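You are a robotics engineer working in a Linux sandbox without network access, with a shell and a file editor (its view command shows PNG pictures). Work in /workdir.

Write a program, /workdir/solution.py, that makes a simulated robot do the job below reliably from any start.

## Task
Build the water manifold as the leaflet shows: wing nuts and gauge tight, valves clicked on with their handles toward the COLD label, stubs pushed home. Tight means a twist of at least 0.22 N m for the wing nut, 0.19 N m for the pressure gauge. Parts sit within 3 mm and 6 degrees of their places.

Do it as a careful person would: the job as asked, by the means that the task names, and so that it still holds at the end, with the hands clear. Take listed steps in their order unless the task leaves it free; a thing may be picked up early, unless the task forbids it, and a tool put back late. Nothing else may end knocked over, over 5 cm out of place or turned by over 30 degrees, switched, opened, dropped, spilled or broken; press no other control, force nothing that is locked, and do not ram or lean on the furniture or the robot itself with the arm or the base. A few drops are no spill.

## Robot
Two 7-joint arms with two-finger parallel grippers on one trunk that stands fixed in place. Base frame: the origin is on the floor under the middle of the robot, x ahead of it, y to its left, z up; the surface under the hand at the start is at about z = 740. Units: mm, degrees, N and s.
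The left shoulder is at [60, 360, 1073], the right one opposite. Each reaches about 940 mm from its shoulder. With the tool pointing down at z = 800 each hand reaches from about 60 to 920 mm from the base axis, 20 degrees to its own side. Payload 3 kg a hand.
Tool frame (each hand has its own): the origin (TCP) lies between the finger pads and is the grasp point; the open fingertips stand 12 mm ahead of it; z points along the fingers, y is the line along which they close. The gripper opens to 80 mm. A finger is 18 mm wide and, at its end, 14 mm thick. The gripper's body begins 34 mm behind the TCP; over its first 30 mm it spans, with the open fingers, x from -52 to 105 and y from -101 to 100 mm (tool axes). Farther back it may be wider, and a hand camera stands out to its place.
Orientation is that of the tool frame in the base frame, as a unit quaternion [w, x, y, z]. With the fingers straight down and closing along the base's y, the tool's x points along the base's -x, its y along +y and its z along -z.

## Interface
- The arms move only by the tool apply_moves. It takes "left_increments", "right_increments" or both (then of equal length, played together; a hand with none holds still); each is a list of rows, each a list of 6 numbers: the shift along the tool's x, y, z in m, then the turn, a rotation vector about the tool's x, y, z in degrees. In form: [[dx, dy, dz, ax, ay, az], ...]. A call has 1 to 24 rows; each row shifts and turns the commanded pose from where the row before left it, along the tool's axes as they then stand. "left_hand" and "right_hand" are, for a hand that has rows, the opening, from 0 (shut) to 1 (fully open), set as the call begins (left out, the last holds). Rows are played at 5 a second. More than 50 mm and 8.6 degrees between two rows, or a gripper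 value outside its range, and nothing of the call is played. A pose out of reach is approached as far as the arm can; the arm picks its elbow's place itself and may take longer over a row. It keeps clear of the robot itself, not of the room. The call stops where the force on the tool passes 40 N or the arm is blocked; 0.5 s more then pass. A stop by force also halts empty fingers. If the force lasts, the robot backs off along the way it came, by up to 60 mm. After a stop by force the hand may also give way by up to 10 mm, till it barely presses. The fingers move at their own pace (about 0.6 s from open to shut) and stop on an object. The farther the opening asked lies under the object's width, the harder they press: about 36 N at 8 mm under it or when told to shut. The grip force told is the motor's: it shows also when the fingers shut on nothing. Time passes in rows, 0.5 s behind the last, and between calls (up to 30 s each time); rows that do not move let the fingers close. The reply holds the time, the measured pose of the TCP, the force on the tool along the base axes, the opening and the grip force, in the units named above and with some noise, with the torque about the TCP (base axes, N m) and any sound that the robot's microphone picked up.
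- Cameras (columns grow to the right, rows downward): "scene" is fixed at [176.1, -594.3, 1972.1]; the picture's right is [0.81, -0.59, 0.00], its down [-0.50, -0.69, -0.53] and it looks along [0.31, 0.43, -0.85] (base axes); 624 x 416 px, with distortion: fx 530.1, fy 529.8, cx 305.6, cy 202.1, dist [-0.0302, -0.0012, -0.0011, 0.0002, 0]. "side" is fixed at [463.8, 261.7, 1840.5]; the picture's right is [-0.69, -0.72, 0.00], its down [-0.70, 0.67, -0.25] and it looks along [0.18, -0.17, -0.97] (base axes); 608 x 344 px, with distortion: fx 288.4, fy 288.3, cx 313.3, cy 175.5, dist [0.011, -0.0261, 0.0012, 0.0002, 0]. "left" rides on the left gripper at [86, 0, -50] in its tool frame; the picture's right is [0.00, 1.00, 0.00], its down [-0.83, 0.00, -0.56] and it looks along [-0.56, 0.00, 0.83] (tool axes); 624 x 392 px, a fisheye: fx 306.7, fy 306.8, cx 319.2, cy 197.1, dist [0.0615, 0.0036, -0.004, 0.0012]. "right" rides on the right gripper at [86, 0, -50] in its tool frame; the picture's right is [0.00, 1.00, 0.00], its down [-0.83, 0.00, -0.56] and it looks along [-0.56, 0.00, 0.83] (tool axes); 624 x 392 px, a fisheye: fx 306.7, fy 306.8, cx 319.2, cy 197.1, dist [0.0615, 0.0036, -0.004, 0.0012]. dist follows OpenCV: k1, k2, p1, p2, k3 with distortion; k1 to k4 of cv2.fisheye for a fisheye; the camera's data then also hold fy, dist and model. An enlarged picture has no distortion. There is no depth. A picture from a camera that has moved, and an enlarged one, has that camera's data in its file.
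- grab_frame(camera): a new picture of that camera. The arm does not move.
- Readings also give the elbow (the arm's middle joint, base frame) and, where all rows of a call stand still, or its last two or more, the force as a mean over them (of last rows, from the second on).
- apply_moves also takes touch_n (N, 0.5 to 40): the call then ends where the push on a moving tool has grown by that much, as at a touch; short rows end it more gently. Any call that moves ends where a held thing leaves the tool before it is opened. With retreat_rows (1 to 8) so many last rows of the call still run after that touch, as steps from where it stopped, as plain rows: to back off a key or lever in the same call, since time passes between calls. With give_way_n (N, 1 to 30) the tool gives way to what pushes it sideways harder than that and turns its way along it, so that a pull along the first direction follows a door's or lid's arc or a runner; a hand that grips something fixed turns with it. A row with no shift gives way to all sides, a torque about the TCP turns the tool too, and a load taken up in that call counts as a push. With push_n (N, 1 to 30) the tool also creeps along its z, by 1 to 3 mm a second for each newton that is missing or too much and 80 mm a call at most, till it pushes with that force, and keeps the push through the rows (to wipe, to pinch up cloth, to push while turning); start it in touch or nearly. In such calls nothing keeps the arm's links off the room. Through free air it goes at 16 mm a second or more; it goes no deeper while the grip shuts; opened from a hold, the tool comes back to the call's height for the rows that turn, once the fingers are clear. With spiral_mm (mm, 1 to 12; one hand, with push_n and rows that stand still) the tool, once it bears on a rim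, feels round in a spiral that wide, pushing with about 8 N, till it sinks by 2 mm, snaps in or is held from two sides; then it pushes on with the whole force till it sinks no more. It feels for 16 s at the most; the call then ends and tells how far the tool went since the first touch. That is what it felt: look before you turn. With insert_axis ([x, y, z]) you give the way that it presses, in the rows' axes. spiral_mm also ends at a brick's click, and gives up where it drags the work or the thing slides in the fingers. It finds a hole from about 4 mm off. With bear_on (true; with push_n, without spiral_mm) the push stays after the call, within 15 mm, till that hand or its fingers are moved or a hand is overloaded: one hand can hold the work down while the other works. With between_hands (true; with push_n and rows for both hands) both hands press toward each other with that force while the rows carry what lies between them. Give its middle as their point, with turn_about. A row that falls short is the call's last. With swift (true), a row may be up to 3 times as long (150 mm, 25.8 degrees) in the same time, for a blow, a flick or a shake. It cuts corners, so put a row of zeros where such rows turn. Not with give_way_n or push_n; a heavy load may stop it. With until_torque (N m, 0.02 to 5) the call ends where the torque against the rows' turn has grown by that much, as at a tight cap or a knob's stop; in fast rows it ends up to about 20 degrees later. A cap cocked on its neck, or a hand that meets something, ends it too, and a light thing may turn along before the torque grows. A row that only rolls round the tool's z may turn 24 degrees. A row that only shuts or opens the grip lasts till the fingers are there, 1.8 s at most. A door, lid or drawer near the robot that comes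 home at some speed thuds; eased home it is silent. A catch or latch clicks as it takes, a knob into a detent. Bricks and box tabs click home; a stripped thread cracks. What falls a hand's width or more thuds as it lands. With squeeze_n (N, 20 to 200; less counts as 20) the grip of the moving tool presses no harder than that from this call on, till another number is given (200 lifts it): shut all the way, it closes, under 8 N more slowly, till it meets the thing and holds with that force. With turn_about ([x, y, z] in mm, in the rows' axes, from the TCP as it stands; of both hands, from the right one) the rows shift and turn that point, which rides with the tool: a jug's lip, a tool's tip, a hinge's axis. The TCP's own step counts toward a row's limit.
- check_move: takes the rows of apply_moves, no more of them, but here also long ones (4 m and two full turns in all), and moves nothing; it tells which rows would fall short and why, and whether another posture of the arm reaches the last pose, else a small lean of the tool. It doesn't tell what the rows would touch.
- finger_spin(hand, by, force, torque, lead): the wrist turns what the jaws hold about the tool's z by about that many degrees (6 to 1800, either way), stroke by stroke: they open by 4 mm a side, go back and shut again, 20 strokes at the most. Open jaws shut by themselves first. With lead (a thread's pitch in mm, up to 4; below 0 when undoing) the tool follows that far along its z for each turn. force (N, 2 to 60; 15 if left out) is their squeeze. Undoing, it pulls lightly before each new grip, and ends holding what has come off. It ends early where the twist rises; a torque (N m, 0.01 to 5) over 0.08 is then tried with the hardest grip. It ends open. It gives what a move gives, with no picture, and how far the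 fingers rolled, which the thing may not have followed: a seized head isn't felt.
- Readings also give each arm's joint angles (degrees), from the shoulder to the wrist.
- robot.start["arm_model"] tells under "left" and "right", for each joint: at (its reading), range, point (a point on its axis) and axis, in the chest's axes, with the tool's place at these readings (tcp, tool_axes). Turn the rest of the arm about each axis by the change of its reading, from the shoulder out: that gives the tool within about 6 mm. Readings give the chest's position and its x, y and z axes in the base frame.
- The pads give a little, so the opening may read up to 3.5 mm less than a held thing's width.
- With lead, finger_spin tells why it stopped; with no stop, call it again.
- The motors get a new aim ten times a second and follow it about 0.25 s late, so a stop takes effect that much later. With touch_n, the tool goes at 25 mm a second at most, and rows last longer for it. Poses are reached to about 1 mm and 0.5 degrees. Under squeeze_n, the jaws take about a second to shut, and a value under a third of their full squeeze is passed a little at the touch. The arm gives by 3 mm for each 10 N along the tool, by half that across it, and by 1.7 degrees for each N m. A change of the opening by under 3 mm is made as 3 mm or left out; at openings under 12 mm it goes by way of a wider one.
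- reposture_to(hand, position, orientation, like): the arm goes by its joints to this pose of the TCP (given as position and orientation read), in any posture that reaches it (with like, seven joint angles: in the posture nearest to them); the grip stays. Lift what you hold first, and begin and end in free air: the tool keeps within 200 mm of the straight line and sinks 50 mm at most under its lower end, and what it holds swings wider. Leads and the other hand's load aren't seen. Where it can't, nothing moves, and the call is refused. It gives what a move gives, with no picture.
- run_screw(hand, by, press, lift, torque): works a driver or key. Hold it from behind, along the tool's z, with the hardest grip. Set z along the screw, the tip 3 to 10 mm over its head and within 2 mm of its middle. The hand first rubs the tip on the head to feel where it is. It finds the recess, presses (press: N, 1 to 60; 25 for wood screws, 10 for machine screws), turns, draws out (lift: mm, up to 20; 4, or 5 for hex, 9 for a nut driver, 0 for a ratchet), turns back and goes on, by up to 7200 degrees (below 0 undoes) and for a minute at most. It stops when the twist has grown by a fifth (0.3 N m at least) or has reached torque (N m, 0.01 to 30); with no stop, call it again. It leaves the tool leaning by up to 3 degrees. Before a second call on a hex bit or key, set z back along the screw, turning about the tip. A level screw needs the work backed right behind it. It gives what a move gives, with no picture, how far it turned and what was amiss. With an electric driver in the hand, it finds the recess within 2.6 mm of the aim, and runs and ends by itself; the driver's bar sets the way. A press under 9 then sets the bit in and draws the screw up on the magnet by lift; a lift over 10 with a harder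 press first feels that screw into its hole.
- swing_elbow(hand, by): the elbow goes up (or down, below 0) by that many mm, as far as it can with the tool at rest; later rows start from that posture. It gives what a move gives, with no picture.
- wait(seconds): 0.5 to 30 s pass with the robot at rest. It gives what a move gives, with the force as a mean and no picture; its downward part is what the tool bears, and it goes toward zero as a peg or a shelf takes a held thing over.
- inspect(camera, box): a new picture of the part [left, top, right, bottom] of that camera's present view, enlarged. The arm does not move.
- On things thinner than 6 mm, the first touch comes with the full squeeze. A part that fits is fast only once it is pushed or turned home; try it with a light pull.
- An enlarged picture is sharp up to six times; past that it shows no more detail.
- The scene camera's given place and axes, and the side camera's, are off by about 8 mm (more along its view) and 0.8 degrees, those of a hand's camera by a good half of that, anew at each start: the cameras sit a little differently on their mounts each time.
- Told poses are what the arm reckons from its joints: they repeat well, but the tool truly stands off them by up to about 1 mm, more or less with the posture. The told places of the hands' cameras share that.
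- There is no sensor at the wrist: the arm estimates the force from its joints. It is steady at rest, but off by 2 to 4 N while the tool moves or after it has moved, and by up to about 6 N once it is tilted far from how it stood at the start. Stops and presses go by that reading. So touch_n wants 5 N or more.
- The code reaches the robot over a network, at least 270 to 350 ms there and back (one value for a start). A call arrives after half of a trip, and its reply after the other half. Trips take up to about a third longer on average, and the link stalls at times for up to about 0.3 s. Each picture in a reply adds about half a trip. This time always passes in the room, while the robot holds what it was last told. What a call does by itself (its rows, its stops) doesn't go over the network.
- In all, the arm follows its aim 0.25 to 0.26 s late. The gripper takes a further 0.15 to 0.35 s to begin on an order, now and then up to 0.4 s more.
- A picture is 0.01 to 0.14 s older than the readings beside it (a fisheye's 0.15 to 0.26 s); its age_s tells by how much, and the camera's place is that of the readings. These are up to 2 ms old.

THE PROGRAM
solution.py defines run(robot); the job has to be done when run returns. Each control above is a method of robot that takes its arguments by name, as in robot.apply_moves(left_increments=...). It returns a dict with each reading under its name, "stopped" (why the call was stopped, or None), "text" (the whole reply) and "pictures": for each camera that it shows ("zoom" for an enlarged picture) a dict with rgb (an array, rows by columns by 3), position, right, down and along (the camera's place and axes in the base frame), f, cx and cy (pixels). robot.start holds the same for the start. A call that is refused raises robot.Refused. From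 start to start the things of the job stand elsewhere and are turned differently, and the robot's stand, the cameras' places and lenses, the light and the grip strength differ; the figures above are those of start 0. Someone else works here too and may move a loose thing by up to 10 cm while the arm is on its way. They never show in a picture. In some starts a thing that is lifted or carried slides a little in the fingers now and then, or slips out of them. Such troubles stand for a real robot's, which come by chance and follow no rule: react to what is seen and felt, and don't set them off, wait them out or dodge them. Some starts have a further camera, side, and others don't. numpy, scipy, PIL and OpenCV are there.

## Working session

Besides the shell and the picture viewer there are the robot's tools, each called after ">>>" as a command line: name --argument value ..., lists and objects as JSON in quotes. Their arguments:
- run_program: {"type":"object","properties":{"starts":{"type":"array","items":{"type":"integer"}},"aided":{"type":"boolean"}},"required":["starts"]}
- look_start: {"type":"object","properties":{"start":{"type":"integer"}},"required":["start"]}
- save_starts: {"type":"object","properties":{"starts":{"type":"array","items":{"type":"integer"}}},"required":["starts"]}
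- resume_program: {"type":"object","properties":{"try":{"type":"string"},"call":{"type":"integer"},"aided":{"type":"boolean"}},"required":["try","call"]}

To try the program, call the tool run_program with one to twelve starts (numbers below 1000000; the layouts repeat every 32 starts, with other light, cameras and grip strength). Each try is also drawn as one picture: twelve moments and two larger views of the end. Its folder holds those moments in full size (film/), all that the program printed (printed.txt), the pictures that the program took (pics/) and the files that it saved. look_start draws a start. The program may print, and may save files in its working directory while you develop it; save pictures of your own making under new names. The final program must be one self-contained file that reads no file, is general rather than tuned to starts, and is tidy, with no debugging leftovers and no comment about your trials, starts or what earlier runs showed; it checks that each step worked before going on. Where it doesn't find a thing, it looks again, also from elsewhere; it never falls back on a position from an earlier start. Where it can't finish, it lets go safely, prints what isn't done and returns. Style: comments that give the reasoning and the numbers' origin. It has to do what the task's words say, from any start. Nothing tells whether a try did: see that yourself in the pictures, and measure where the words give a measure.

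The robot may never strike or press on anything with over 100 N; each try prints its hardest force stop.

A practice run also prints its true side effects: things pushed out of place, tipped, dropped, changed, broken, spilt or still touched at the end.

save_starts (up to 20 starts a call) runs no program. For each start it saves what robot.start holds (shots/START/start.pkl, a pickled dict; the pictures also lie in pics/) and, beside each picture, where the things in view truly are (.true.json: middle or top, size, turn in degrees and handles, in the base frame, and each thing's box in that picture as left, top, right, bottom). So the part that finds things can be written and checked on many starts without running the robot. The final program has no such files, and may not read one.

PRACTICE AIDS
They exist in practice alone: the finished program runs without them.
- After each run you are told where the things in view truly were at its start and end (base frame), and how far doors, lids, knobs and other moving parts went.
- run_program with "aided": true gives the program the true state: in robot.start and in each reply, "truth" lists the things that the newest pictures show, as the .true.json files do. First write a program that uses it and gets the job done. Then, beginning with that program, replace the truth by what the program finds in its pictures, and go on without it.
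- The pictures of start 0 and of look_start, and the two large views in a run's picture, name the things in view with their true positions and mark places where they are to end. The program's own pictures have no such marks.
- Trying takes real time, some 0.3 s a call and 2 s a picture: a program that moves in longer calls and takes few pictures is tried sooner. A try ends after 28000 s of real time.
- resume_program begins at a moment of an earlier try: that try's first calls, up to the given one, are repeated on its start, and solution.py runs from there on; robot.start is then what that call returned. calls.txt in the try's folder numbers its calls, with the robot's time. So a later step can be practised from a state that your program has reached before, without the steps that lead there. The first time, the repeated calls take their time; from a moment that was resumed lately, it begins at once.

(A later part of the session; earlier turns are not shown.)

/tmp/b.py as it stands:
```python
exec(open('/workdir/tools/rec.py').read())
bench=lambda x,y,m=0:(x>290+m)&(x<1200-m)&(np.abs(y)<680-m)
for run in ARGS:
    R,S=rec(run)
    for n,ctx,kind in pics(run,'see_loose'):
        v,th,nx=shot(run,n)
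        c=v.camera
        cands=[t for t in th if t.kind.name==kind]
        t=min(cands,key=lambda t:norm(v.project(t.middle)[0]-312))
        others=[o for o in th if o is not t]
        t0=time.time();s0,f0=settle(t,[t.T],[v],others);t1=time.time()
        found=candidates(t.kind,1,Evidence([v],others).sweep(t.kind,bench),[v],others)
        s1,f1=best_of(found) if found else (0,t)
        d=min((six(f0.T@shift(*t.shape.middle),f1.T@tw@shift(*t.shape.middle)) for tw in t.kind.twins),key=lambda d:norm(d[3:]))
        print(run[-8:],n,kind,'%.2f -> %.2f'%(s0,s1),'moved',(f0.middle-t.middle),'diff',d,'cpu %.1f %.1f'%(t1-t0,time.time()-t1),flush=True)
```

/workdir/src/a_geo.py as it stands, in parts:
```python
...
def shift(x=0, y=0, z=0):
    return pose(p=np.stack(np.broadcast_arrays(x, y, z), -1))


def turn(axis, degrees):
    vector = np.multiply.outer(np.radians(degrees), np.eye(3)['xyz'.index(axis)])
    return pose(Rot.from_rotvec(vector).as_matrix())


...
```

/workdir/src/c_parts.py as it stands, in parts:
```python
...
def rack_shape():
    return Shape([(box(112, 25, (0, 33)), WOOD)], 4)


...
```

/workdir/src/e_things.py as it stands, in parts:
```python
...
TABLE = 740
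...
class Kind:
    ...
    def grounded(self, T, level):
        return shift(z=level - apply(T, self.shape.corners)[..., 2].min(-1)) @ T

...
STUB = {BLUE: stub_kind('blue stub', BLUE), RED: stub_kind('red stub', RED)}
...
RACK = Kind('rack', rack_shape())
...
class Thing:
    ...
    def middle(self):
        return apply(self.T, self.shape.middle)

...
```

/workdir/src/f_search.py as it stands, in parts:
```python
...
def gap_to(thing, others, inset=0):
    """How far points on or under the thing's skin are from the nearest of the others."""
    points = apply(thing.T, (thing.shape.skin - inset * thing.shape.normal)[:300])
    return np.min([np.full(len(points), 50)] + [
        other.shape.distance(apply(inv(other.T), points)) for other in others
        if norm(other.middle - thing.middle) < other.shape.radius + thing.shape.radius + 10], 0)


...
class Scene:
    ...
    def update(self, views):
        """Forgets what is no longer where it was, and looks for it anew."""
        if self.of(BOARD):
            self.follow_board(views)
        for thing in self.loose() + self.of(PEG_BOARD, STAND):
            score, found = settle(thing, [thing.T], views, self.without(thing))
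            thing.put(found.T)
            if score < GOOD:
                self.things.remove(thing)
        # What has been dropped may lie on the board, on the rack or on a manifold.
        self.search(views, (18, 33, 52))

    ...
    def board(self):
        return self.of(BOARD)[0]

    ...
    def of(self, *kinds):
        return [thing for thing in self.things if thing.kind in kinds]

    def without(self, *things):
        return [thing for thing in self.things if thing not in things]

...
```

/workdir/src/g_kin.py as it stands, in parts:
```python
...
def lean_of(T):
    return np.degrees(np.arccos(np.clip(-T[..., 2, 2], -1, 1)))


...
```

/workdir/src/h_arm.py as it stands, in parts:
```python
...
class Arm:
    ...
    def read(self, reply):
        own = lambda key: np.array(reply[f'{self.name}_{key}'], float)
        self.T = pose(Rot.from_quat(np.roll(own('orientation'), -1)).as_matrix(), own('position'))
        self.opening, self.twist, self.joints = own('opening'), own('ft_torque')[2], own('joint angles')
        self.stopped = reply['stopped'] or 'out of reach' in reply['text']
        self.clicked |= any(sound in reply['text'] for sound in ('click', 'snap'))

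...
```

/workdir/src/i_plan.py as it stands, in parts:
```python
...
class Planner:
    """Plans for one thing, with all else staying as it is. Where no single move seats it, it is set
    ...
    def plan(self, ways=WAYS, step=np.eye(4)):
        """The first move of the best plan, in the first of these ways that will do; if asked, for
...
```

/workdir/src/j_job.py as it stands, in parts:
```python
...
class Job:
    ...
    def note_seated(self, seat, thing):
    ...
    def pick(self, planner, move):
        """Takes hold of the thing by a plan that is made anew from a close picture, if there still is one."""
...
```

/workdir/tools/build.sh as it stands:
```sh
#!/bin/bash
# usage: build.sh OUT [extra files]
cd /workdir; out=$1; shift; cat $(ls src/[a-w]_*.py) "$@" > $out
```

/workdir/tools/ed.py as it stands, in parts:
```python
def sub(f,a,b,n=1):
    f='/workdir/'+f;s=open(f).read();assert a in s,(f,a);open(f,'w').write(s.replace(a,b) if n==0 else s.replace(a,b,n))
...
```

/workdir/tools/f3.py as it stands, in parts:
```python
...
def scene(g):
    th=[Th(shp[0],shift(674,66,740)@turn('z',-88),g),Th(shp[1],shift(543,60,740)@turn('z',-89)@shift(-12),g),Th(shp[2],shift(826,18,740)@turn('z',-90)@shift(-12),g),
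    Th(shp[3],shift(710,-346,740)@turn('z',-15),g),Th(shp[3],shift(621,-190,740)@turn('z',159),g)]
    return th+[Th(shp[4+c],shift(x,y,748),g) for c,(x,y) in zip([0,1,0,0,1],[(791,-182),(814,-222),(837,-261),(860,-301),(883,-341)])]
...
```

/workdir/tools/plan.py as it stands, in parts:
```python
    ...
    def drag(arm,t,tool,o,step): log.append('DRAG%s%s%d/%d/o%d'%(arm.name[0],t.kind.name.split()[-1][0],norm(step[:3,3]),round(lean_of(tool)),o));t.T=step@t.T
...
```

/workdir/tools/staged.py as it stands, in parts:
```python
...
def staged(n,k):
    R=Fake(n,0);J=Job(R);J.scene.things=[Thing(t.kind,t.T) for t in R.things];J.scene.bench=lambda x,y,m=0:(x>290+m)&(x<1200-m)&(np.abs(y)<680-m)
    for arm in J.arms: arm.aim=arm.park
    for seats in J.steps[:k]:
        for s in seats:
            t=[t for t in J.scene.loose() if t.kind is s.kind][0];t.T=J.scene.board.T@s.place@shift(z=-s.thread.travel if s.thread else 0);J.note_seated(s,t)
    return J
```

```bash
cd /workdir && cp -r src old/src_2330 && sed -i 's/return Shape(\[(box(112, 25, (0, 33)), WOOD)\], 4)/return Shape([(box(112, 25, (0, 26)), WOOD)], 4)/' src/c_parts.py && sed -i 's/self.search(views, (18, 33, 52))/self.search(views, (18, 26, 52))/' src/f_search.py && grep -n "112, 25" src/c_parts.py; cat tools/rec.py; cat tools/ed.py; cat /tmp/ly.py; cat tools/fake.py; cat tools/staged.py
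```

```text
81:    return Shape([(box(112, 25, (0, 26)), WOOD)], 4)
import sys;ARGS=sys.argv[1:];sys.argv=sys.argv[:1]
exec(open('/workdir/tools/fake.py').read())
_R={}
def rec(run):
    if run not in _R: _R[run]=pickle.load(open(f'/workdir/runs/{run}/rec.pkl','rb'))
    return _R[run]
def state(d):
    th=[Thing(KINDS[n],T,g) for n,T,g in d['things']];b=[t for t in th if t.kind is BOARD]
    for i,f in d['seats']:
        if i is not None: b[0].riders.append(th[i])
    return th
def shot(run,n):
    """view, things (as believed before), things (as believed at the next dump), index of the load"""
    R,S=rec(run);_,_,k,d=[r for r in R if r[0]==n][0];f=sorted(glob.glob(f'/workdir/runs/{run}/pics/*_zoom.png'),key=lambda f:int(f.split('/')[-1].split('_')[0]))[::-1][sum(r[1]=='inspect' and r[0]>n for r in R)][:-4]
    p=json.load(open(f+'.json'));p['rgb']=cv2.imread(f+'.png')[...,::-1].copy()
    a=A(k['camera']);m=d['arms'][k['camera']=='right'];a.mount,a.wood,_,a.load,a.hold,a.opening=m
    nxt=sorted([(r[0]-.5,r[3]) for r in R if r[1]=='inspect' and r[0]>n]+[(c,s) for c,s in S.items() if c>=n],key=lambda x:x[0])
    return View(p,a),state(d),state(nxt[0][1]) if nxt else None
def pics(run,pat):
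    """picture numbers whose following log lines match"""
    out=[];n=None;ctx=''
    for l in open(f'/workdir/runs/{run}/log.txt'):
        if l.startswith('==') and not l.startswith('== see_load'): ctx=l
        if l.startswith('#') and ' pic ' in l: n=int(l.split()[0][1:]);c=ctx
        elif n and l.startswith('      fit') and re.search(pat,c+l,re.S): out.append((n,c.split()[1],l.split('fit ')[1].split(' (')[0]));n=None
    return out
import re
def job_at(run,call):
    R=Fake(int(run.split('start')[1])%32,0);R.start=pickle.load(open(f'/workdir/runs/{run}/start.pkl','rb'));J=Job(R);d=rec(run)[1][call]
    th=J.scene.things=[Thing(KINDS[n],T,g) for n,T,g in d['things']];J.surveys=d['surveys']
    for x,(i,fast) in zip(sum(J.steps,[]),d['seats']):
        x.fast=fast
        if i is not None: x.thing=th[i];J.scene.board.riders.append(th[i])
    for a,(a.mount,a.wood,a.aim,i,a.hold,a.opening) in zip(J.arms,d['arms']): a.load=None if i is None else th[i]
    into,size=d['bench']
    J.scene.bench=lambda x,y,margin=0:(np.abs(apply(into,np.stack(np.broadcast_arrays(x,y,0),-1))[...,:2])<np.array(size)/2-margin).all(-1)
    return J
def sub(f,a,b,n=1):
    f='/workdir/'+f;s=open(f).read();assert a in s,(f,a);open(f,'w').write(s.replace(a,b) if n==0 else s.replace(a,b,n))
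def between(f,a,b,new):
    f='/workdir/'+f;s=open(f).read();i=s.index(a);j=s.index(b,i);open(f,'w').write(s[:i]+new+s[j:])
A,B,C,D,E,F,G,H,I,J,Z=['src/%s.py'%x for x in'a_geo b_shape c_parts d_vision e_things f_search g_kin h_arm i_plan j_job z_dev'.split()]
exec(open('/workdir/tools/staged.py').read())
for n in map(int,a):
    J=staged(n,5);rng=np.random.default_rng(n);out=[]
    t=[t for t in J.scene.loose() if t.kind in STUB.values()][0];home=t.middle;seat=[s for s in J.steps[5] if s.kind is t.kind][-1]
    while len(out)<8:
        t.T=shift(*(home[:2]+rng.normal(0,70,2)),TABLE)@turn('z',rng.uniform(0,360))@t.kind.rests[1]
        if gap_to(t,J.scene.without(t)).min()<0 or not J.scene.bench(*t.middle[:2],30): continue
        t0=time.time();P=Planner(J.scene,J.arms,t,seat);m=P.plan()
        out.append(('%d/%d%s'%(round(lean_of(m.pick)),round(lean_of(m.end@m.hold)),'' if m.seat else '*') if m else 'drag' if P.drag() else 'NONE(%d,%d g%.0f)'%(*t.middle[:2],gap_to(t,J.scene.without(t)).min()))+':%.0f'%(time.time()-t0))
    print(n,home[:2].round(),*out,flush=True)
# offline fake robot: kinematic, crude contact, ray-cast pictures.  env: TROUBLE=seed, SURVEY=1, VERB=1, STEPS=a:b
__name__='x';exec(open('/workdir/tools/chk.py').read())
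import traceback
exec(open('/workdir/tools/dls.py').read())
RGB=np.array([[205,178,138],[175,135,35],[195,42,40],[36,80,172],[30,30,32],[142,141,138],[0,0,0],[105,100,92]],np.float32)
LIGHT=unit(np.array([.3,.2,1.]))
_pl={}
def planes_of(h):
    if id(h) not in _pl: _pl[id(h)]=(h,np.unique(h.equations.round(5),axis=0))
    return _pl[id(h)][1]
FH={}
def render(cam,f,cen,things,tool,opening,rng):
    N=624;u=(np.arange(N)[:,None]-cen)/f;D=(np.stack(np.broadcast_arrays(u[None,:,0],u[:,1:],1.),-1)@cam[:3,:3].T).astype(np.float32);o=cam[:3,3]
    Z=np.where(D[...,2]<0,(TABLE-o[2])/np.minimum(D[...,2],-1e-6),1e6).astype(np.float32);P=o+D*Z[...,None]
    on=(P[...,0]>290)&(P[...,0]<1200)&(np.abs(P[...,1])<680)
    im=np.where(on[...,None],RGB[0]*(1+.02*np.sin(P[...,1:2]/3+np.sin(P[...,:1]/40))),np.float32([150,148,145])).astype(np.float32)
    items=[(t.T,h,c) for t in things for h,(_,c) in zip(t.shape.hulls,t.shape.pieces)]
    k=round(float(opening),1)
    if k not in FH: FH[k]=[ConvexHull(c) for c in finger_corners(k)]
    items+=[(tool,h,BLACK if i%2==0 else GREY) for i,h in enumerate(FH[k])]
    ci=inv(cam)
    for T,h,c in items:
        L=apply(ci@T,h.points)
        if L[:,2].max()<5: continue
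        if L[:,2].min()<5: a,b=np.zeros(2,int),np.full(2,N)
        else:
            uv=f*L[:,:2]/L[:,2:]+cen;a=np.clip(uv.min(0),0,N).astype(int);b=np.clip(uv.max(0)+2,0,N).astype(int)
        if (b<=a).any(): continue
        pl=(planes_of(h)@inv(T));s=(slice(a[1],b[1]),slice(a[0],b[0]));d=D[s].reshape(-1,3)
        r=d@pl[:,:3].T.astype(np.float32);h0=(pl[:,:3]@o+pl[:,3]).astype(np.float32);r[np.abs(r)<1e-7]=1e-7;t=-h0/r
        en=np.where(r<0,t,-1);i=en.argmax(1);en=en[np.arange(len(i)),i];lv=np.where(r>0,t,1e7).min(1)
        hit=((en<lv)&(en>5)&(en<Z[s].ravel())).reshape(Z[s].shape)
        n=pl[i,:3].reshape(hit.shape+(3,))[hit];Z[s][hit]=en.reshape(hit.shape)[hit]
        im[s][hit]=RGB[c]*(.62+.38*np.maximum(n@LIGHT,-.3))[:,None]
    im=cv2.GaussianBlur(im,(0,0),.9)+rng.normal(0,1.5,im.shape)
    return np.clip(im,0,255).astype(np.uint8)
class Fake:
    class Refused(Exception): pass
    def __init__(s,n,trouble):
        s.start=pickle.load(open(f'/workdir/shots/{n}/start.pkl','rb'));s.things=load(n)[0];s.rng=np.random.default_rng(n+100*trouble);s.trouble=trouble
        for t in s.things:
            if t.kind.pinches and t.info[0] is False and levelled(t) is not None and abs(levelled(t)[2,3]-t.T[2,3])<1.5 and norm(offset(levelled(t),t.T)[3:])<.1: t.T=levelled(t)
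        s.board=[t for t in s.things if t.kind is BOARD][0];s.seats=[x for st in leaflet() for x in st];s.t=0;s.calls=0;s.pics=0;s.events=[];s.order=[]
        s.h={}
        for h in('left','right'):
            a=types.SimpleNamespace(chain=Chain(s.start,h),T=pose(Rot.from_quat(np.roll(s.start[h+'_orientation'],-1)).as_matrix(),s.start[h+'_position']),open=80.,ask=80.,load=None,G=None,twist=0.,fixed=None)
            a.C=a.T.copy();s.h[h]=a
        s.moved=0;s.drops=0;s.cpu=time.process_time()
    def ev(s,m):
        s.events.append(m)
        if VERB: print('   ! %.0f'%s.t,m)
    def reply(s,stopped=None,text=''):
        r={'stopped':stopped,'text':text,'t':s.t}
        for h,a in s.h.items():
            T=nudge(a.T,np.r_[s.rng.normal(0,.2,3),s.rng.normal(0,.002,3)])
            r.update({h+'_position':T[:3,3],h+'_orientation':np.roll(Rot.from_matrix(T[:3,:3]).as_quat(),1),h+'_opening':a.open,h+'_wrist_force':np.zeros(3),h+'_ft_torque':np.r_[0,0,a.twist+s.rng.normal(0,.02)],h+'_joint angles':np.array(Arm.PARKED)})
        s.cpu=time.process_time();return r
    def tick(s): s.t+=time.process_time()-s.cpu+.35;s.calls+=1
    def seat_of(s,t): return next((x for x in s.seats if x.thing is t),None)
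    def aligned(s,t,T):
        for x in s.seats:
            if x.kind is t.kind and x.thing is None and (x.on is None or x.on.thing):
                G=x.nearest(s.board,T);m=offset(G,T)
                if norm(m[:2])<1.2 and np.degrees(norm(m[3:5]))<4 and abs(np.degrees(m[5]))<8 and m[2]<x.depth+6: return x,G,m[2]
    def contact(s,a,T):
        H=apply(T,np.vstack([BODY,finger_points(a.open)]))
        if H[:,2].min()<TABLE-.3: return 'hand-table'
        L=None
        if a.load:
            LT=T@a.G;al=s.aligned(a.load,LT)
            if al:
                if al[2]<0: return 'seat'
            else:
                L=apply(LT,np.vstack([a.load.shape.skin[:500],a.load.shape.corners[::3]]))
                if L[:,2].min()<min(TABLE,a.low)-.2: return 'load-table'
        for t in s.things:
            if t is a.load or t is a.fixed: continue
            for P,w in((H,'hand'),(L,'load')):
                if P is None or (w=='load' and t in a.touching): continue
                P=P[norm(P-t.middle)<t.shape.radius]
                if len(P) and t.shape.distance(apply(inv(t.T),P)).min()<-.4: return w+'-'+t.kind.name
    def release(s,a,dropped=False):
        t=a.load;a.load=None;al=None if dropped else s.aligned(t,t.T)
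        if al and al[2]<al[0].depth-1:
            x=al[0];t.T=al[1];x.thing=t;s.board.riders.append(t);s.order.append(x.name);x.fast=x.fast or getattr(t,'clicked',False);x.angle=0
            if not x.thread: s.ev('seated '+x.name) if VERB else None
            return
        low=apply(t.T,t.shape.corners)[:,2].min()-TABLE;T=Thing(t.kind,t.kind.grounded(t.T,TABLE));T=levelled(T)
        if low<=4 and not dropped and t.kind.tips:
            sp=t.kind.righting(t.T)[1];t.budge(np.r_[np.cross(sp,UP)*(t.middle[2]-TABLE),sp]);t.put(t.kind.grounded(t.T,TABLE));t.rolled=True
        elif low>4 or T is None or dropped:
            if not dropped: s.ev('FELL %s %.0f'%(t.kind.name,low))
            rest=t.kind.rests[s.rng.integers(len(t.kind.rests))];s.scatter(t,shift(*t.middle[:2],TABLE)@turn('z',s.rng.uniform(0,360))@rest,0)
        else:
            if np.degrees(norm(offset(T,t.T)[3:]))>6: s.ev('TIPPED %s %.0f'%(t.kind.name,np.degrees(norm(offset(T,t.T)[3:]))))
            t.T=T
    def scatter(s,t,T,lo):
        R=Relief([x for x in s.things if x is not t and x not in t.riders])
        for k in range(300):
            d=s.rng.uniform(lo,100 if lo else 30+k);b=s.rng.uniform(0,7);U=shift(d*np.cos(b),d*np.sin(b))@T;P=apply(U,t.shape.skin[:300])
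            if R.height(P,10).max()<=TABLE and P[:,0].min()>320 and P[:,0].max()<900 and np.abs(P[:,1]).max()<620: t.put(U);return True
    def grip(s,a,ask):
        if ask>a.open+.5:
            a.fixed=a.load
            if a.load: s.release(a)
            a.twist=0;a.open=ask
            c=s.contact(a,a.T);a.fixed=None
            if c: s.ev('OPEN INTO '+c)
            return
        if a.load or a.fixed: return
        for t in sorted(s.things,key=lambda t:norm(t.middle-a.T[:3,3])):
            if norm(t.middle-a.T[:3,3])>t.shape.radius+15 or not t.kind.pinches: continue
            def inpad(T):
                P=apply(inv(a.T)@T,np.vstack([t.shape.skin,t.shape.edge]));return P[(np.abs(P[:,0])<9)&(P[:,2]>-10)&(P[:,2]<12)&(np.abs(P[:,1])<a.open/2+1)]
            P=inpad(t.T)
            if len(P) and np.ptp(P[:,1])>ask:
                for _ in range(30*(not s.seat_of(t))):
                    c=a.T[:3,3];Ts=[shift(*c)@turn('z',d)@shift(*-c)@t.T for d in(4,-4,8,-8)];w=[np.ptp(inpad(T)[:,1]) for T in Ts]
                    if min(w)>np.ptp(P[:,1])-1.2: break
                    t.T=Ts[np.argmin(w)];P=inpad(t.T)
                a.open=np.ptp(P[:,1])-1.2;x=s.seat_of(t)
                if x and (x.thread and x.angle>0 or x.thread and abs(a.T[2,2])>.999 or x.push and x.fast): a.fixed=t;return
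                if x: s.board.riders.remove(t);x.thing=None;s.ev('UNSEATED '+x.name)
                t.T=a.T@shift(y=-(P[:,1].max()+P[:,1].min())/2)@inv(a.T)@t.T;a.load=t;a.G=inv(a.T)@t.T;t.clicked=False
                P=apply(t.T,np.vstack([t.shape.skin[:500],t.shape.corners[::3]]));a.low=P[:,2].min();a.lifted=0
                a.touching=[o for o in s.things if o is not t and o.shape.distance(apply(inv(o.T),P[::2])).min()<0 ];a.z0=a.T[2,3];return
        a.open=ask
    def apply_moves(s,left_increments=None,right_increments=None,left_hand=None,right_hand=None,touch_n=None,until_torque=None,push_n=None,spiral_mm=None,insert_axis=None):
        s.tick();h='left' if left_increments is not None else 'right';a=s.h[h];rows=np.array(left_increments if h=='left' else right_increments,float);ask=left_hand if h=='left' else right_hand
        assert 1<=len(rows)<=24 and np.isfinite(rows).all()
        for r in rows: assert norm(r[:3])<=.05 and (norm(r[3:])<=8.6 or(norm(r[3:5])==0 and abs(r[5])<=24)),r
        if ask is not None:
            if abs(ask*80-a.ask)>1 and not rows[0].any(): s.t+=.7
            a.ask=ask*80;s.grip(a,ask*80)
        s.t+=.5;text=''
        if spiral_mm:
            s.ev('spiral');s.t+=5
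            for x in s.seats:
                if x.kind is a.load.kind and not x.thing:
                    m=offset(x.nearest(s.board,a.load.T),a.load.T)
                    if norm(m[:2])<4 and m[2]<x.depth+2: a.T=a.C=shift(*-m[:3])@a.T;a.load.T=a.T@a.G
            return s.reply()
        if push_n:
            t=min((t for t in s.things if t.kind.pinches),key=lambda t:norm(t.middle-a.T[:3,3]));d=a.T[:3,:3]@rows[:,:3].sum(0)*1000;s.ev('(drag %s %.0f)'%(t.kind.name,norm(d)))
            t.T=shift(*.95*d[:2])@t.T@turn('z',-5);a.C=a.T=shift(*d)@a.T;return s.reply()
        Cs=[a.C]
        for r in rows: Cs.append(Cs[-1]@nudge(np.eye(4),np.r_[1000*r[:3],np.radians(r[3:])]))
        if rows.any():
            q,ok=a.chain.solve(np.array(Cs));res=np.degrees(np.minimum(q-a.chain.lo,a.chain.hi-q))
            if not ok.all() or np.abs(np.diff(q[:,6])).max()>1:
                i=np.argmin(ok);s.ev('REACH %s %s stretch %.0f q %s'%(h,Cs[i][:3,3].round(),a.chain.stretch(Cs[i]),np.degrees(q[i]).round()));return s.reply(text='out of reach')
            s.minres=min(getattr(s,'minres',99),res.min())
            if res.min()<8: i=res.min(1).argmin();s.ev('LIMIT %s %s q %s'%(h,Cs[i][:3,3].round(),np.degrees(q[i]).round()))
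        if s.trouble and not a.load and not touch_n and norm(rows[:,:3].sum(0))>.15 and s.pics>10 and s.moved<2 and s.rng.random()<.12:
            t=min((t for t in s.things if (t.kind.pinches or t is s.board) and not s.seat_of(t) and t.kind not in STUB.values()),key=lambda t:norm(t.middle-Cs[-1][:3,3]))
            if s.rng.random()<.25: t=s.board
            T=shift(*t.middle)@turn('z',s.rng.uniform(-20,20))@shift(*-t.middle)@t.T
            if levelled(t) is not None and t.info and abs(t.kind.grounded(t.T,TABLE)[2,3]-t.T[2,3])<3 and s.scatter(t,T,30): s.moved+=1;s.ev('(moved %s)'%t.kind.name)
        for i,(A,B) in enumerate(zip(Cs,Cs[1:])):
            st=offset(A,B);d=norm(st[:3]);s.t+=max(.2,d/25) if touch_n else .2
            if not st.any(): continue
            n=int(np.ceil(max(d/(.7 if touch_n and d<3 else 3 if touch_n else 20),1)))
            if a.fixed and abs(rows[i,5])>0:
                x=s.seat_of(a.fixed);full=x.thread.travel/x.thread.pitch*360;go=min(rows[i,5],full+30-x.angle);x.angle+=go
                a.fixed.T=shift(z=-(min(x.angle,full)-min(x.angle-go,full))/360*x.thread.pitch)@a.fixed.T@turn('z',-go)
                a.twist=a.twist+.06*rows[i,5] if x.angle>full else 0;x.fast=x.fast or a.twist>.25;a.C=a.T=B
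                if until_torque and a.twist>until_torque: a.twist=.1;return s.reply('torque')
                continue
            for k in range(1,n+1):
                T=nudge(A,st*k/n);c=s.contact(a,T)
                if c:
                    a.C=a.T
                    if not touch_n: s.ev('COLLISION %s %s'%(c,T[:3,3].round()))
                    elif c not in('seat','load-table') and touch_n<10: s.ev('touch '+c)
                    if c=='seat' and touch_n and touch_n>15 and not a.load.clicked: a.load.clicked=True;text='sound: a click'
                    if c.startswith('hand') and touch_n and touch_n>15:
                        for x in s.seats:
                            if x.thing and norm((x.thing.T-T)[:2,3])<5: x.fast=True
                    return s.reply('force',text)
                a.C=a.T=T
                if a.load:
                    a.load.T=T@a.G
                    if T[2,3]>a.z0+40: a.touching=[];a.low=TABLE
            if a.load and s.trouble and not touch_n and d>25 and apply(a.load.T,a.load.shape.corners)[:,2].min()>TABLE+60:
                u=s.rng.random()
                if u<.02:
                    a.G=shift(*a.T[2,:3]*-s.rng.uniform(1,4))@turn('y',s.rng.uniform(-8,8))@a.G;a.load.T=a.T@a.G;s.ev('(slid %s)'%a.load.kind.name)
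                elif u<.027 and s.drops<2:
                    s.drops+=1;s.ev('(dropped %s)'%a.load.kind.name);s.release(a,True);a.open=a.ask;return s.reply('thing left')
        return s.reply(None,text)
    def inspect(s,camera,box):
        s.tick();s.t+=.15;s.pics+=1;a=s.h[camera];L=s.start['pictures'][camera];b=np.array(box,float);assert b[0]>=0 and b[1]>=0 and b[2]<=624 and b[3]<=392,box
        m=np.tan((b.reshape(2,2)-[L['cx'],L['cy']])/L['f']);cam=a.T@CAMERA;f=624/(m[1]-m[0]).max();cen=311.5-f*m.mean(0)
        rgb=render(cam,f,cen,s.things,a.T,a.open,s.rng)
        if VERB: cv2.imwrite('/tmp/fp/%03d.png'%s.pics,rgb[...,::-1])
        s.cpu=time.process_time()
        return {'pictures':{'zoom':dict(rgb=rgb,position=cam[:3,3],right=cam[:3,0],down=cam[:3,1],along=cam[:3,2],f=f,cx=cen[0],cy=cen[1])}}
VERB=int(os.environ.get('VERB',0));os.makedirs('/tmp/fp',exist_ok=True)
def go(n):
    t0=time.time();R=Fake(n,int(os.environ.get('TROUBLE',0)));J=Job(R);log=[]
    if not os.environ.get('SURVEY'):
        J.scene.things=[Thing(t.kind,nudge(t.T,np.r_[R.rng.normal(0,.7,2),0,0,0,R.rng.normal(0,.01)])) for t in R.things];J.surveys=1;R.pics=10
        J.scene.bench=lambda x,y,m=0:(x>290+m)&(x<1200-m)&(np.abs(y)<680-m)
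        for a in J.arms:
            a.wood=np.log(213/186),np.log(186/146);J.fly(a,a.park)
    pick=J.pick
    def logged(pl,m):
        m=pick(pl,m);w='%s%s:%d/%d%s'%(m.arm.name[0],m.thing.kind.name.split()[-1][:3],lean_of(m.pick),lean_of(m.end@m.hold),'' if m.seat else '*');log.append(w)
        if VERB: print('%.0f'%R.t,w,'cost %.1f'%m.cost,'real %.0f'%(time.time()-t0))
        return m
    J.pick=logged
    try: J.run()
    except Exception: traceback.print_exc(file=sys.stdout)
    print(n,'OK' if all(x.done for x in R.seats) else 'FAIL','t %.0f calls %d pics %d real %.0f minres %.0f'%(R.t,R.calls,R.pics,time.time()-t0,R.minres),' '.join(log),[e for e in R.events if not e.startswith('seated')],flush=True)
for n in map(int,sys.argv[1:]): go(n)
import sys;a=sys.argv[1:];sys.argv=sys.argv[:1]
exec(open('/workdir/tools/fake.py').read())
def staged(n,k):
    R=Fake(n,0);J=Job(R);J.scene.things=[Thing(t.kind,t.T) for t in R.things];J.scene.bench=lambda x,y,m=0:(x>290+m)&(x<1200-m)&(np.abs(y)<680-m)
    for arm in J.arms: arm.aim=arm.park
    for seats in J.steps[:k]:
        for s in seats:
            t=[t for t in J.scene.loose() if t.kind is s.kind][0];t.T=J.scene.board.T@s.place@shift(z=-s.thread.travel if s.thread else 0);J.note_seated(s,t)
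    return J
```

```bash
cd /workdir && python - <<'E'
exec(open('tools/ed.py').read())
sub('tools/fake.py',"m=pick(pl,m);w=","m=pick(pl,m)\n        if not m: return m\n        w=")
E
cat > /tmp/rk.py <<'E'
exec(open('/workdir/tools/staged.py').read())
for n in map(int,a):
    J=staged(n,5);rng=np.random.default_rng(n);out=[]
    rack=J.scene.of(RACK)[0];stubs=J.scene.of(*STUB.values())
    t=stubs[rng.integers(5)];home=t.middle;seat=[s for s in J.steps[5] if s.kind is t.kind][-1]
    while len(out)<6:
        t.T=shift(*(home[:2]+rng.normal(0,10,2)),TABLE+26)@turn('z',rng.uniform(0,360))@t.kind.rests[1]
        if gap_to(t,J.scene.without(t,rack)).min()<0: continue
        t0=time.time();P=Planner(J.scene,J.arms,t,seat);m=P.plan()
        out.append(('%d/%d%s'%(round(lean_of(m.pick)),round(lean_of(m.end@m.hold)),'' if m.seat else '*') if m else 'drag' if P.drag() else 'NONE(%d,%d g%.0f)'%(*t.middle[:2],gap_to(t,J.scene.without(t,rack)).min()))+':%.0f'%(time.time()-t0))
    print(n,home[:2].round(),*out,flush=True)
E
tools/build.sh /tmp/b.py; cat tools/chk.py | head -20; timeout 550 python /tmp/rk.py 7 3 0 10
```

```text
exec(open('/workdir/tools/data.py').read())
KINDS={k.name:k for k in [BOARD,LEAFLET,RACK,STRAP,NUT,GAUGE,PEG_BOARD,STAND,*MANIFOLD.values(),*VALVE.values(),*STUB.values()]}
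TN={'board':'manifold backboard','strap':'clamp strap','blue valve':'shutoff valve','red valve':'shutoff valve','blue stub':'pipe stub','red stub':'pipe stub'}
def load(n):
    f,m,sl=pickle.load(open(f'/tmp/found{n}.pkl','rb'));out=[]
    for name,T,info in f: t=Thing(KINDS[name],T);t.info=info;out.append(t)
    return out,m,sl
def views(n):
    V=survey(n);_,m,sl=load(n);V[0].arm.mount,V[-1].arm.mount=m
    for v,s in zip(V,sl): v.slack=s
    return V
if __name__=='__main__':
  for n in range(32):
    th,_,_=load(n);tr=truth(n);msg=[]
    for t in th:
        c=[x for x in tr if x['name']==TN.get(t.kind.name,t.kind.name)];q=t.info[1] if t.info else 1
        tilt=angle(t.T[:3,2],UP);s=''
        if c:
            x=min(c,key=lambda x:norm(x['centre']-t.middle));d=norm(x['centre']-t.middle)
            dy=(heading(t.T[:3,0])-x['yaw']+180)%360-180
7 [ 694. -118.] 40/50:0 35/55*:1 55/35:0 5/5*:0 5/5*:0 50/40:0
3 [ 684. -226.] 15/15*:0 40/50:0 5/5*:0 5/5*:0 35/55*:0 40/50:0
0 [ 815. -221.] 20/20*:0 35/55*:0 NONE(823,-228 g9):0 NONE(812,-233 g20):0 NONE(824,-222 g21):0 35/55*:0
10 [ 646. -309.] NONE(638,-316 g21):0 NONE(643,-307 g12):0 NONE(654,-304 g16):0 40/50:0 NONE(645,-318 g9):0 NONE(649,-327 g10):0
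```

```bash
cd /workdir && cat > /tmp/rk.py <<'E'
exec(open('/workdir/tools/staged.py').read())
for n in map(int,a):
    J=staged(n,5);rng=np.random.default_rng(n);out=[]
    rack=J.scene.of(RACK)[0];stubs=J.scene.of(*STUB.values())
    t=stubs[rng.integers(5)];home=t.middle;seat=[s for s in J.steps[5] if s.kind is t.kind][-1]
    for o in stubs:
        if o is not t:
            s=[s for s in J.steps[5] if s.kind is o.kind and s is not seat and not s.thing][0];o.T=J.scene.board.T@s.place;J.note_seated(s,o)
    while len(out)<10:
        if len(out)<4: t.T=shift(*(home[:2]+rng.normal(0,10,2)),TABLE+26)@turn('z',rng.uniform(0,360))@t.kind.rests[1]
        else:
            side=rng.choice([-1,1]);lean=rng.uniform(50,72);yaw=rng.uniform(-30,30)
            # rests on the rack's edge
            L=t.kind.grounded(turn('y',lean),0);d=(26-7.8*np.sin(np.radians(lean))*0)*np.tan(np.radians(lean))+3
            t.T=rack.T@shift(rng.uniform(-90,90),side*25)@turn('z',-90*side+yaw)@shift(-d)@L
        if gap_to(t,J.scene.without(t,rack)).min()<0: continue
        t0=time.time();P=Planner(J.scene,J.arms,t,seat);m=P.plan()
        out.append(('%d/%d%s'%(round(lean_of(m.pick)),round(lean_of(m.end@m.hold)),'' if m.seat else '*') if m else 'drag' if P.drag() else 'NONE(%d,%d g%.0f)'%(*t.middle[:2],gap_to(t,J.scene.without(t)).min()))+':%.0f'%(time.time()-t0))
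    print(n,home[:2].round(),*out,flush=True)
E
timeout 550 python /tmp/rk.py $(seq 0 31)
```

```text
0 [ 815. -221.] 0/0*:0 0/0*:0 40/50:0 40/50:0 36/15:0 23/5*:0 16/35:0 29/35:0 37/35:0 24/35:0
1 [ 725. -313.] 10/10*:0 40/50:0 10/10*:0 40/50:0 22/45:0 24/35:0 32/35:0 36/35:0 21/35:0 18/35:0
2 [695. -78.] 40/50:0 40/50:0 0/0*:0 35/55*:0 30/35:0 35/30:0 18/40:0 17/40:0 35/30:0 19/50:0
3 [ 684. -226.] 35/55*:0 40/50:0 35/55*:0 40/50:0 38/25:0 14/50:0 35/15:0 35/35:0 32/35:0 12/40:0
4 [ 687. -251.] 40/50:0 40/50:0 40/50:0 40/50:0 32/35:0 35/35:0 31/35:0 51/10:0 21/50:0 14/50:0
5 [ 706. -307.] 40/50:0 40/50:0 40/50:0 40/50:0 26/45:0 26/35:0 27/35:0 30/35:0 25/45:0 10/40:0
6 [ 739. -318.] 35/55*:0 40/50:0 5/5*:0 5/5*:0 32/40:0 20/35:0 24/40:0 17/50:0 24/45:0 17/40:0
7 [ 694. -118.] 40/50:0 5/5*:0 5/5*:0 40/50:0 10/50:0 17/50:0 20/35:0 31/20:0 30/40:0 25/30:0
8 [ 634. -100.] 40/50:0 40/50:0 40/50:0 55/35:0 44/10:0 53/10:0 35/35:0 30/20:0 49/10:0 40/15:0
9 [ 694. -285.] 40/50:0 40/50:0 40/50:0 55/35:0 18/50:0 16/50:0 31/25:0 39/30:0 12/50:0 13/50:0
10 [ 646. -309.] 0/0*:0 35/55*:0 40/50:0 40/50:0 27/40:0 31/35:0 25/30:0 16/45:0 28/35:0 25/30:0
11 [ 655. -469.] 35/55*:0 40/50:0 40/50:0 40/50:0 41/15:0 26/35:0 17/55*:0 8/50:0 38/30:0 21/35:0
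12 [ 818. -333.] 40/50:0 40/50:0 40/50:0 35/55*:0 6/50:0 35/35:0 10/55*:0 36/15:0 29/40:0 25/40:0
13 [ 657. -236.] 40/50:0 40/50:0 40/50:0 35/55*:0 25/35:0 18/35:0 20/35:0 36/30:0 23/40:0 17/45:0
14 [ 748. -405.] 35/55*:0 40/50:0 0/0*:0 40/50:0 31/35:0 24/40:0 20/40:0 25/40:0 29/40:0 32/35:0
15 [ 696. -300.] 10/10*:0 40/50:0 10/10*:0 5/5*:0 26/45:0 30/25:0 32/25:0 17/50:0 18/45:0 30/35:0
16 [ 589. -456.] 50/40:0 45/45:0 55/35:0 40/50:0 20/45:0 39/15:0 14/5*:0 38/15:0 49/10:0 11/55*:0
17 [ 628. -396.] 40/50:0 40/50:0 40/50:0 40/50:0 33/35:0 40/10:0 40/20:0 48/20:0 43/15:0 47/15:0
18 [ 765. -267.] 5/5*:0 35/55*:0 35/55*:0 0/0*:0 25/45:0 25/40:0 18/35:0 30/40:0 17/45:0 19/50:0
19 [ 725. -402.] 0/0*:0 40/50:0 5/5*:0 5/5*:0 28/35:0 25/35:0 11/40:0 27/40:0 21/50:0 17/35:0
20 [ 827. -368.] 0/0*:0 40/50:0 5/5*:0 40/50:0 17/35:0 0/50:0 10/50:0 15/50:0 37/20:0 18/40:0
21 [ 784. -524.] 40/50:0 10/10*:0 55/35:0 10/10*:0 20/35:0 19/35:0 10/50:0 16/40:0 13/50:0 9/45:0
22 [ 710. -238.] 40/50:0 40/50:0 5/5*:0 40/50:0 32/25:0 17/35:0 24/35:0 35/30:0 27/35:0 29/30:0
23 [ 715. -567.] 45/45:0 40/50:0 5/5*:0 5/5*:0 15/45:0 25/40:0 15/35:0 21/50:0 16/40:0 26/45:0
24 [ 696. -175.] 10/10*:0 40/50:0 40/50:0 35/55*:0 31/20:0 22/35:0 34/30:0 16/35:0 27/25:0 23/40:0
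25 [ 768. -231.] 0/0*:0 0/0*:0 40/50:0 0/0*:0 27/40:0 27/40:0 23/35:0 16/45:0 17/35:0 21/45:0
26 [ 789. -272.] 40/50:0 40/50:0 40/50:0 35/55*:0 11/50:0 19/50:0 15/40:0 21/50:0 15/40:0 24/35:0
27 [ 700. -481.] 40/50:0 0/0*:0 5/5*:0 40/50:0 20/50:0 21/35:0 14/50:0 17/50:0 35/35:0 13/45:0
28 [ 694. -326.] 40/50:0 40/50:0 40/50:0 40/50:0 37/15:0 26/35:0 8/45:0 12/40:0 36/20:0 21/50:0
29 [ 753. -464.] 40/50:0 0/0*:0 40/50:0 0/0*:0 29/40:0 19/40:0 21/50:0 27/40:0 24/40:0 23/40:0
30 [ 754. -335.] 5/5*:0 40/50:0 0/0*:0 5/5*:0 14/45:0 16/50:0 13/40:0 15/45:0 20/50:0 19/40:0
31 [ 716. -209.] 0/0*:0 0/0*:0 40/50:0 40/50:0 25/30:0 27/30:0 20/50:0 30/35:0 18/35:0 30/35:0
```

```bash
cd /workdir && tools/build.sh /tmp/b.py; awk 'length>112{print FILENAME":"FNR": "length}' src/[a-j]_*.py | wc -l;  awk 'length>120{print FILENAME":"FNR": "length": "$0}' src/[a-j]_*.py; python -m pyflakes /tmp/b.py 2>&1 | head; python -m pycodestyle --max-line-length=120 /tmp/b.py 2>&1 | head; for f in src/[a-j]_*.py; do echo $f; head -2 $f | cat -A | cut -c1-30; tail -2 $f | cat -A | cut -c1-40; done
```

```text
18
src/e_things.py:67: 132:                 body + [ends], leans, (0, 10), tips=[lying(roll * side) for roll in (25, 45, 65, 85, 125, 145) for side in (1, -1)],
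src/i_plan.py:164: 121:                           + (finger_room(holds.picks, holds.openings, around, 6) < 0) + 8 * np.abs(holds.picks[:, 2, 1]))
src/i_plan.py:243: 121:         ways = sorted(apply(turn('z', range(0, 360, 20)), [1, 0, 0]), key=lambda way: way @ (thing.middle - HOME[:3, 3]))
python3.13: No module named pyflakes
python3.13: No module named pycodestyle
src/a_geo.py
import contextlib$
import functools$
$
$
src/b_shape.py
# ----------------------------
# Shapes: every thing is a set
        facing = np.flatnonzero((a != b)
        return facing, (a != b)[facing]$
src/c_parts.py
# ----------------------------
# The parts, as measured in cl
    return Shape([(prism('y', (-214, 214
                  (prism('y', (-214, 214
src/d_vision.py
# ----------------------------
# Seeing: a coarse search by c
    hit, length = sum((s.support() for _
    return hit / length$
src/e_things.py
$
$
        twin.put(T)$
        return twin$
src/f_search.py
$
$
        if len(racked) == 5:$
            self.things = self.without(*
src/g_kin.py
$
$
        costs[near] = np.where(able, cos
        return costs$
src/h_arm.py
$
$
        self.aim = view.tool$
        return view$
src/i_plan.py
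$
$
        places = pose(p=points[spots])[:
        return places, np.broadcast_to(d
src/j_job.py
$
$
def run(robot):$
    Job(robot).run()$
```

```bash
cd /workdir && for r in runs/03[0-3]_*; do echo "$r: $(tr '\n' '|' < $r/printed.txt | cut -c1-400)"; done; python - <<'E'
import re,collections
s=open('/tmp/b.py').read()
names=set(re.findall(r'^\s*(?:def|class) (\w+)',s,re.M))|set(re.findall(r'^\s*([A-Z_]+)\b',s,re.M))|set(re.findall(r'self\.(\w+)',s))
for n in sorted(names):
    if len(re.findall(r'\b'+n+r'\b',s))<2: print('once',n)
E
```

```text
runs/030_start0: goal [622.2 142.3 900.1]|-2 [622.7, 141.5, 918.3] [0.7, 2.4, -0.7]  |-2 [622.6, 141.5, 916.9] [1.3, 2.7, -1.4]  |-2 [622.1, 141.6, 914.0] [0.2, 1.9, -1.4]  |-2 [622.4, 141.4, 911.9] [0.7, 3.5, -0.7]  |-2 [622.6, 141.6, 910.2] [-1.9, 3.0, -1.1]  |-2 [622.6, 141.3, 907.6] [-0.2, 3.3, -0.3]  |-2 [622.5, 141.7, 906.0] [1.3, 0.9, 1.5]  |-2 [622.4, 141.3, 903.7] [0.2, 2.8, 0.2]  |-2 [622.2, 141.5, 902.1
runs/031_start72: at call 60 t 164 Setback: the fingers did not get the strap|at call 195 t 472 Setback: the wing nut is not where it was|at call 228 t 546 Setback: the wing nut is not where it was|at call 260 t 627 Setback: the wing nut is not where it was|at call 292 t 709 ABORT the wing nut is not where it was|end t 709 calls 292 setbacks 5 done 5/17|
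runs/031_start74: solution.py:993: RuntimeWarning: invalid value encountered in sqrt|  return np.hypot(np.sqrt(dot(gap, gap) - along ** 2) - self.BESIDE, along - self.BEHIND)|end t 1525 calls 639 setbacks 0 done 17/17|
runs/031_start84: at call 379 t 891 Setback: the fingers met something at the red valve|at call 410 t 969 Setback: the fingers met something at the red valve|at call 440 t 1038 Setback: the fingers met something at the red valve|at call 470 t 1114 Setback: the fingers met something at the red valve|at call 500 t 1187 ABORT the fingers met something at the red valve|end t 1187 calls 500 setbacks 5 done 8/17|
runs/031_start93: at call 163 t 375 Setback: the wing nut is not where it was|at call 196 t 459 Setback: the wing nut is not where it was|at call 228 t 534 Setback: the wing nut is not where it was|at call 262 t 622 Setback: the wing nut is not where it was|at call 294 t 707 ABORT the wing nut is not where it was|end t 707 calls 294 setbacks 5 done 5/17|
runs/032_start105: at call 309 t 718 Setback: the blue valve is not where it was|Setback: the step does not come to an end|Setback: the step does not come to an end|end t 2211 calls 1043 setbacks 1 done 17/17|
runs/032_start72: end t 1410 calls 617 setbacks 0 done 17/17|
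runs/032_start84: at call 55 t 154 Setback: the fingers did not get the strap|at call 483 t 1190 Setback: no way to bring the cold valve 3|at call 513 t 1256 Setback: no way to bring the cold valve 3|at call 540 t 1323 Setback: no way to bring the cold valve 3|at call 563 t 1368 Setback: no way to bring the cold valve 3|at call 600 t 1462 ABORT the blue valve is not where it was|end t 1462 calls 600 setbacks 6 done
runs/032_start93: end t 1343 calls 577 setbacks 0 done 17/17|
runs/033_start102: at call 32 t 100 Setback: the left hand was stopped on its way|at call 307 t 739 Setback: the right hand was stopped on its way|at call 463 t 1118 Setback: the blue valve met something on its way down|at call 508 t 1234 Setback: the right hand was stopped on its way|pull turned [-0.7, -2.8, -2.7, -0.2, 0.1, -0.3]|pull plain [0.3, -0.6, -1.8, -1.8, -1.5, -1.4]|pull plain [-2.3, -1.7, -1.9, -0.9, 0.
runs/033_start114: pull turned [-2.1, -1.3, -0.7, -1.8, -0.7, 0.1]|pull plain [-1.1, -1.1, -2.4, -2.3, -0.5, -0.3]|pull plain [-1.2, -0.5, -1.4, -1.9, -0.5, -2.7]|hard press 930.2|pull plain [-2.2, -2.5, -2.5, -3.0, -0.5, -1.1]|at call 641 t 1521 Setback: no way to bring the cold stub 3|at call 667 t 1570 Setback: no way to bring the cold stub 3|at call 693 t 1646 Setback: no way to bring the cold stub 3|at call 718
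runs/033_start116: at call 74 t 201 Setback: the right hand was stopped on its way|at call 306 t 727 Setback: the gauge is not where it was|at call 461 t 1106 Setback: the red valve met something on its way down|pull turned [1.7, -0.5, 0.0, -0.3, 0.9, 1.6]|pull plain [0.3, 0.3, -0.2, 0.0, 0.9, 1.1]|pull plain [0.5, 0.0, 0.5, 0.5, 1.9, 3.1]|hard press 930.7|pull plain [1.1, 0.3, 0.5, -0.4, 0.4, 0.6]|at call 723 t 176
runs/033_start98: at call 307 t 712 Setback: the left hand was stopped on its way|at call 348 t 808 Setback: the gauge is not where it was|at call 516 t 1233 Setback: the right hand was stopped on its way|pull plain [-1.9, -3.5, -1.9, -2.5, 0.0, 0.4]|pull turned [0.8, -0.3, 0.1, -0.6, 1.1, -0.3]|pull plain [-1.8, -2.4, -3.2, -3.2, -3.2, -2.8]|hard press 930.5|at call 739 t 1786 Setback: the hot stub 2 does not go h
once __getitem__
once __len__
```

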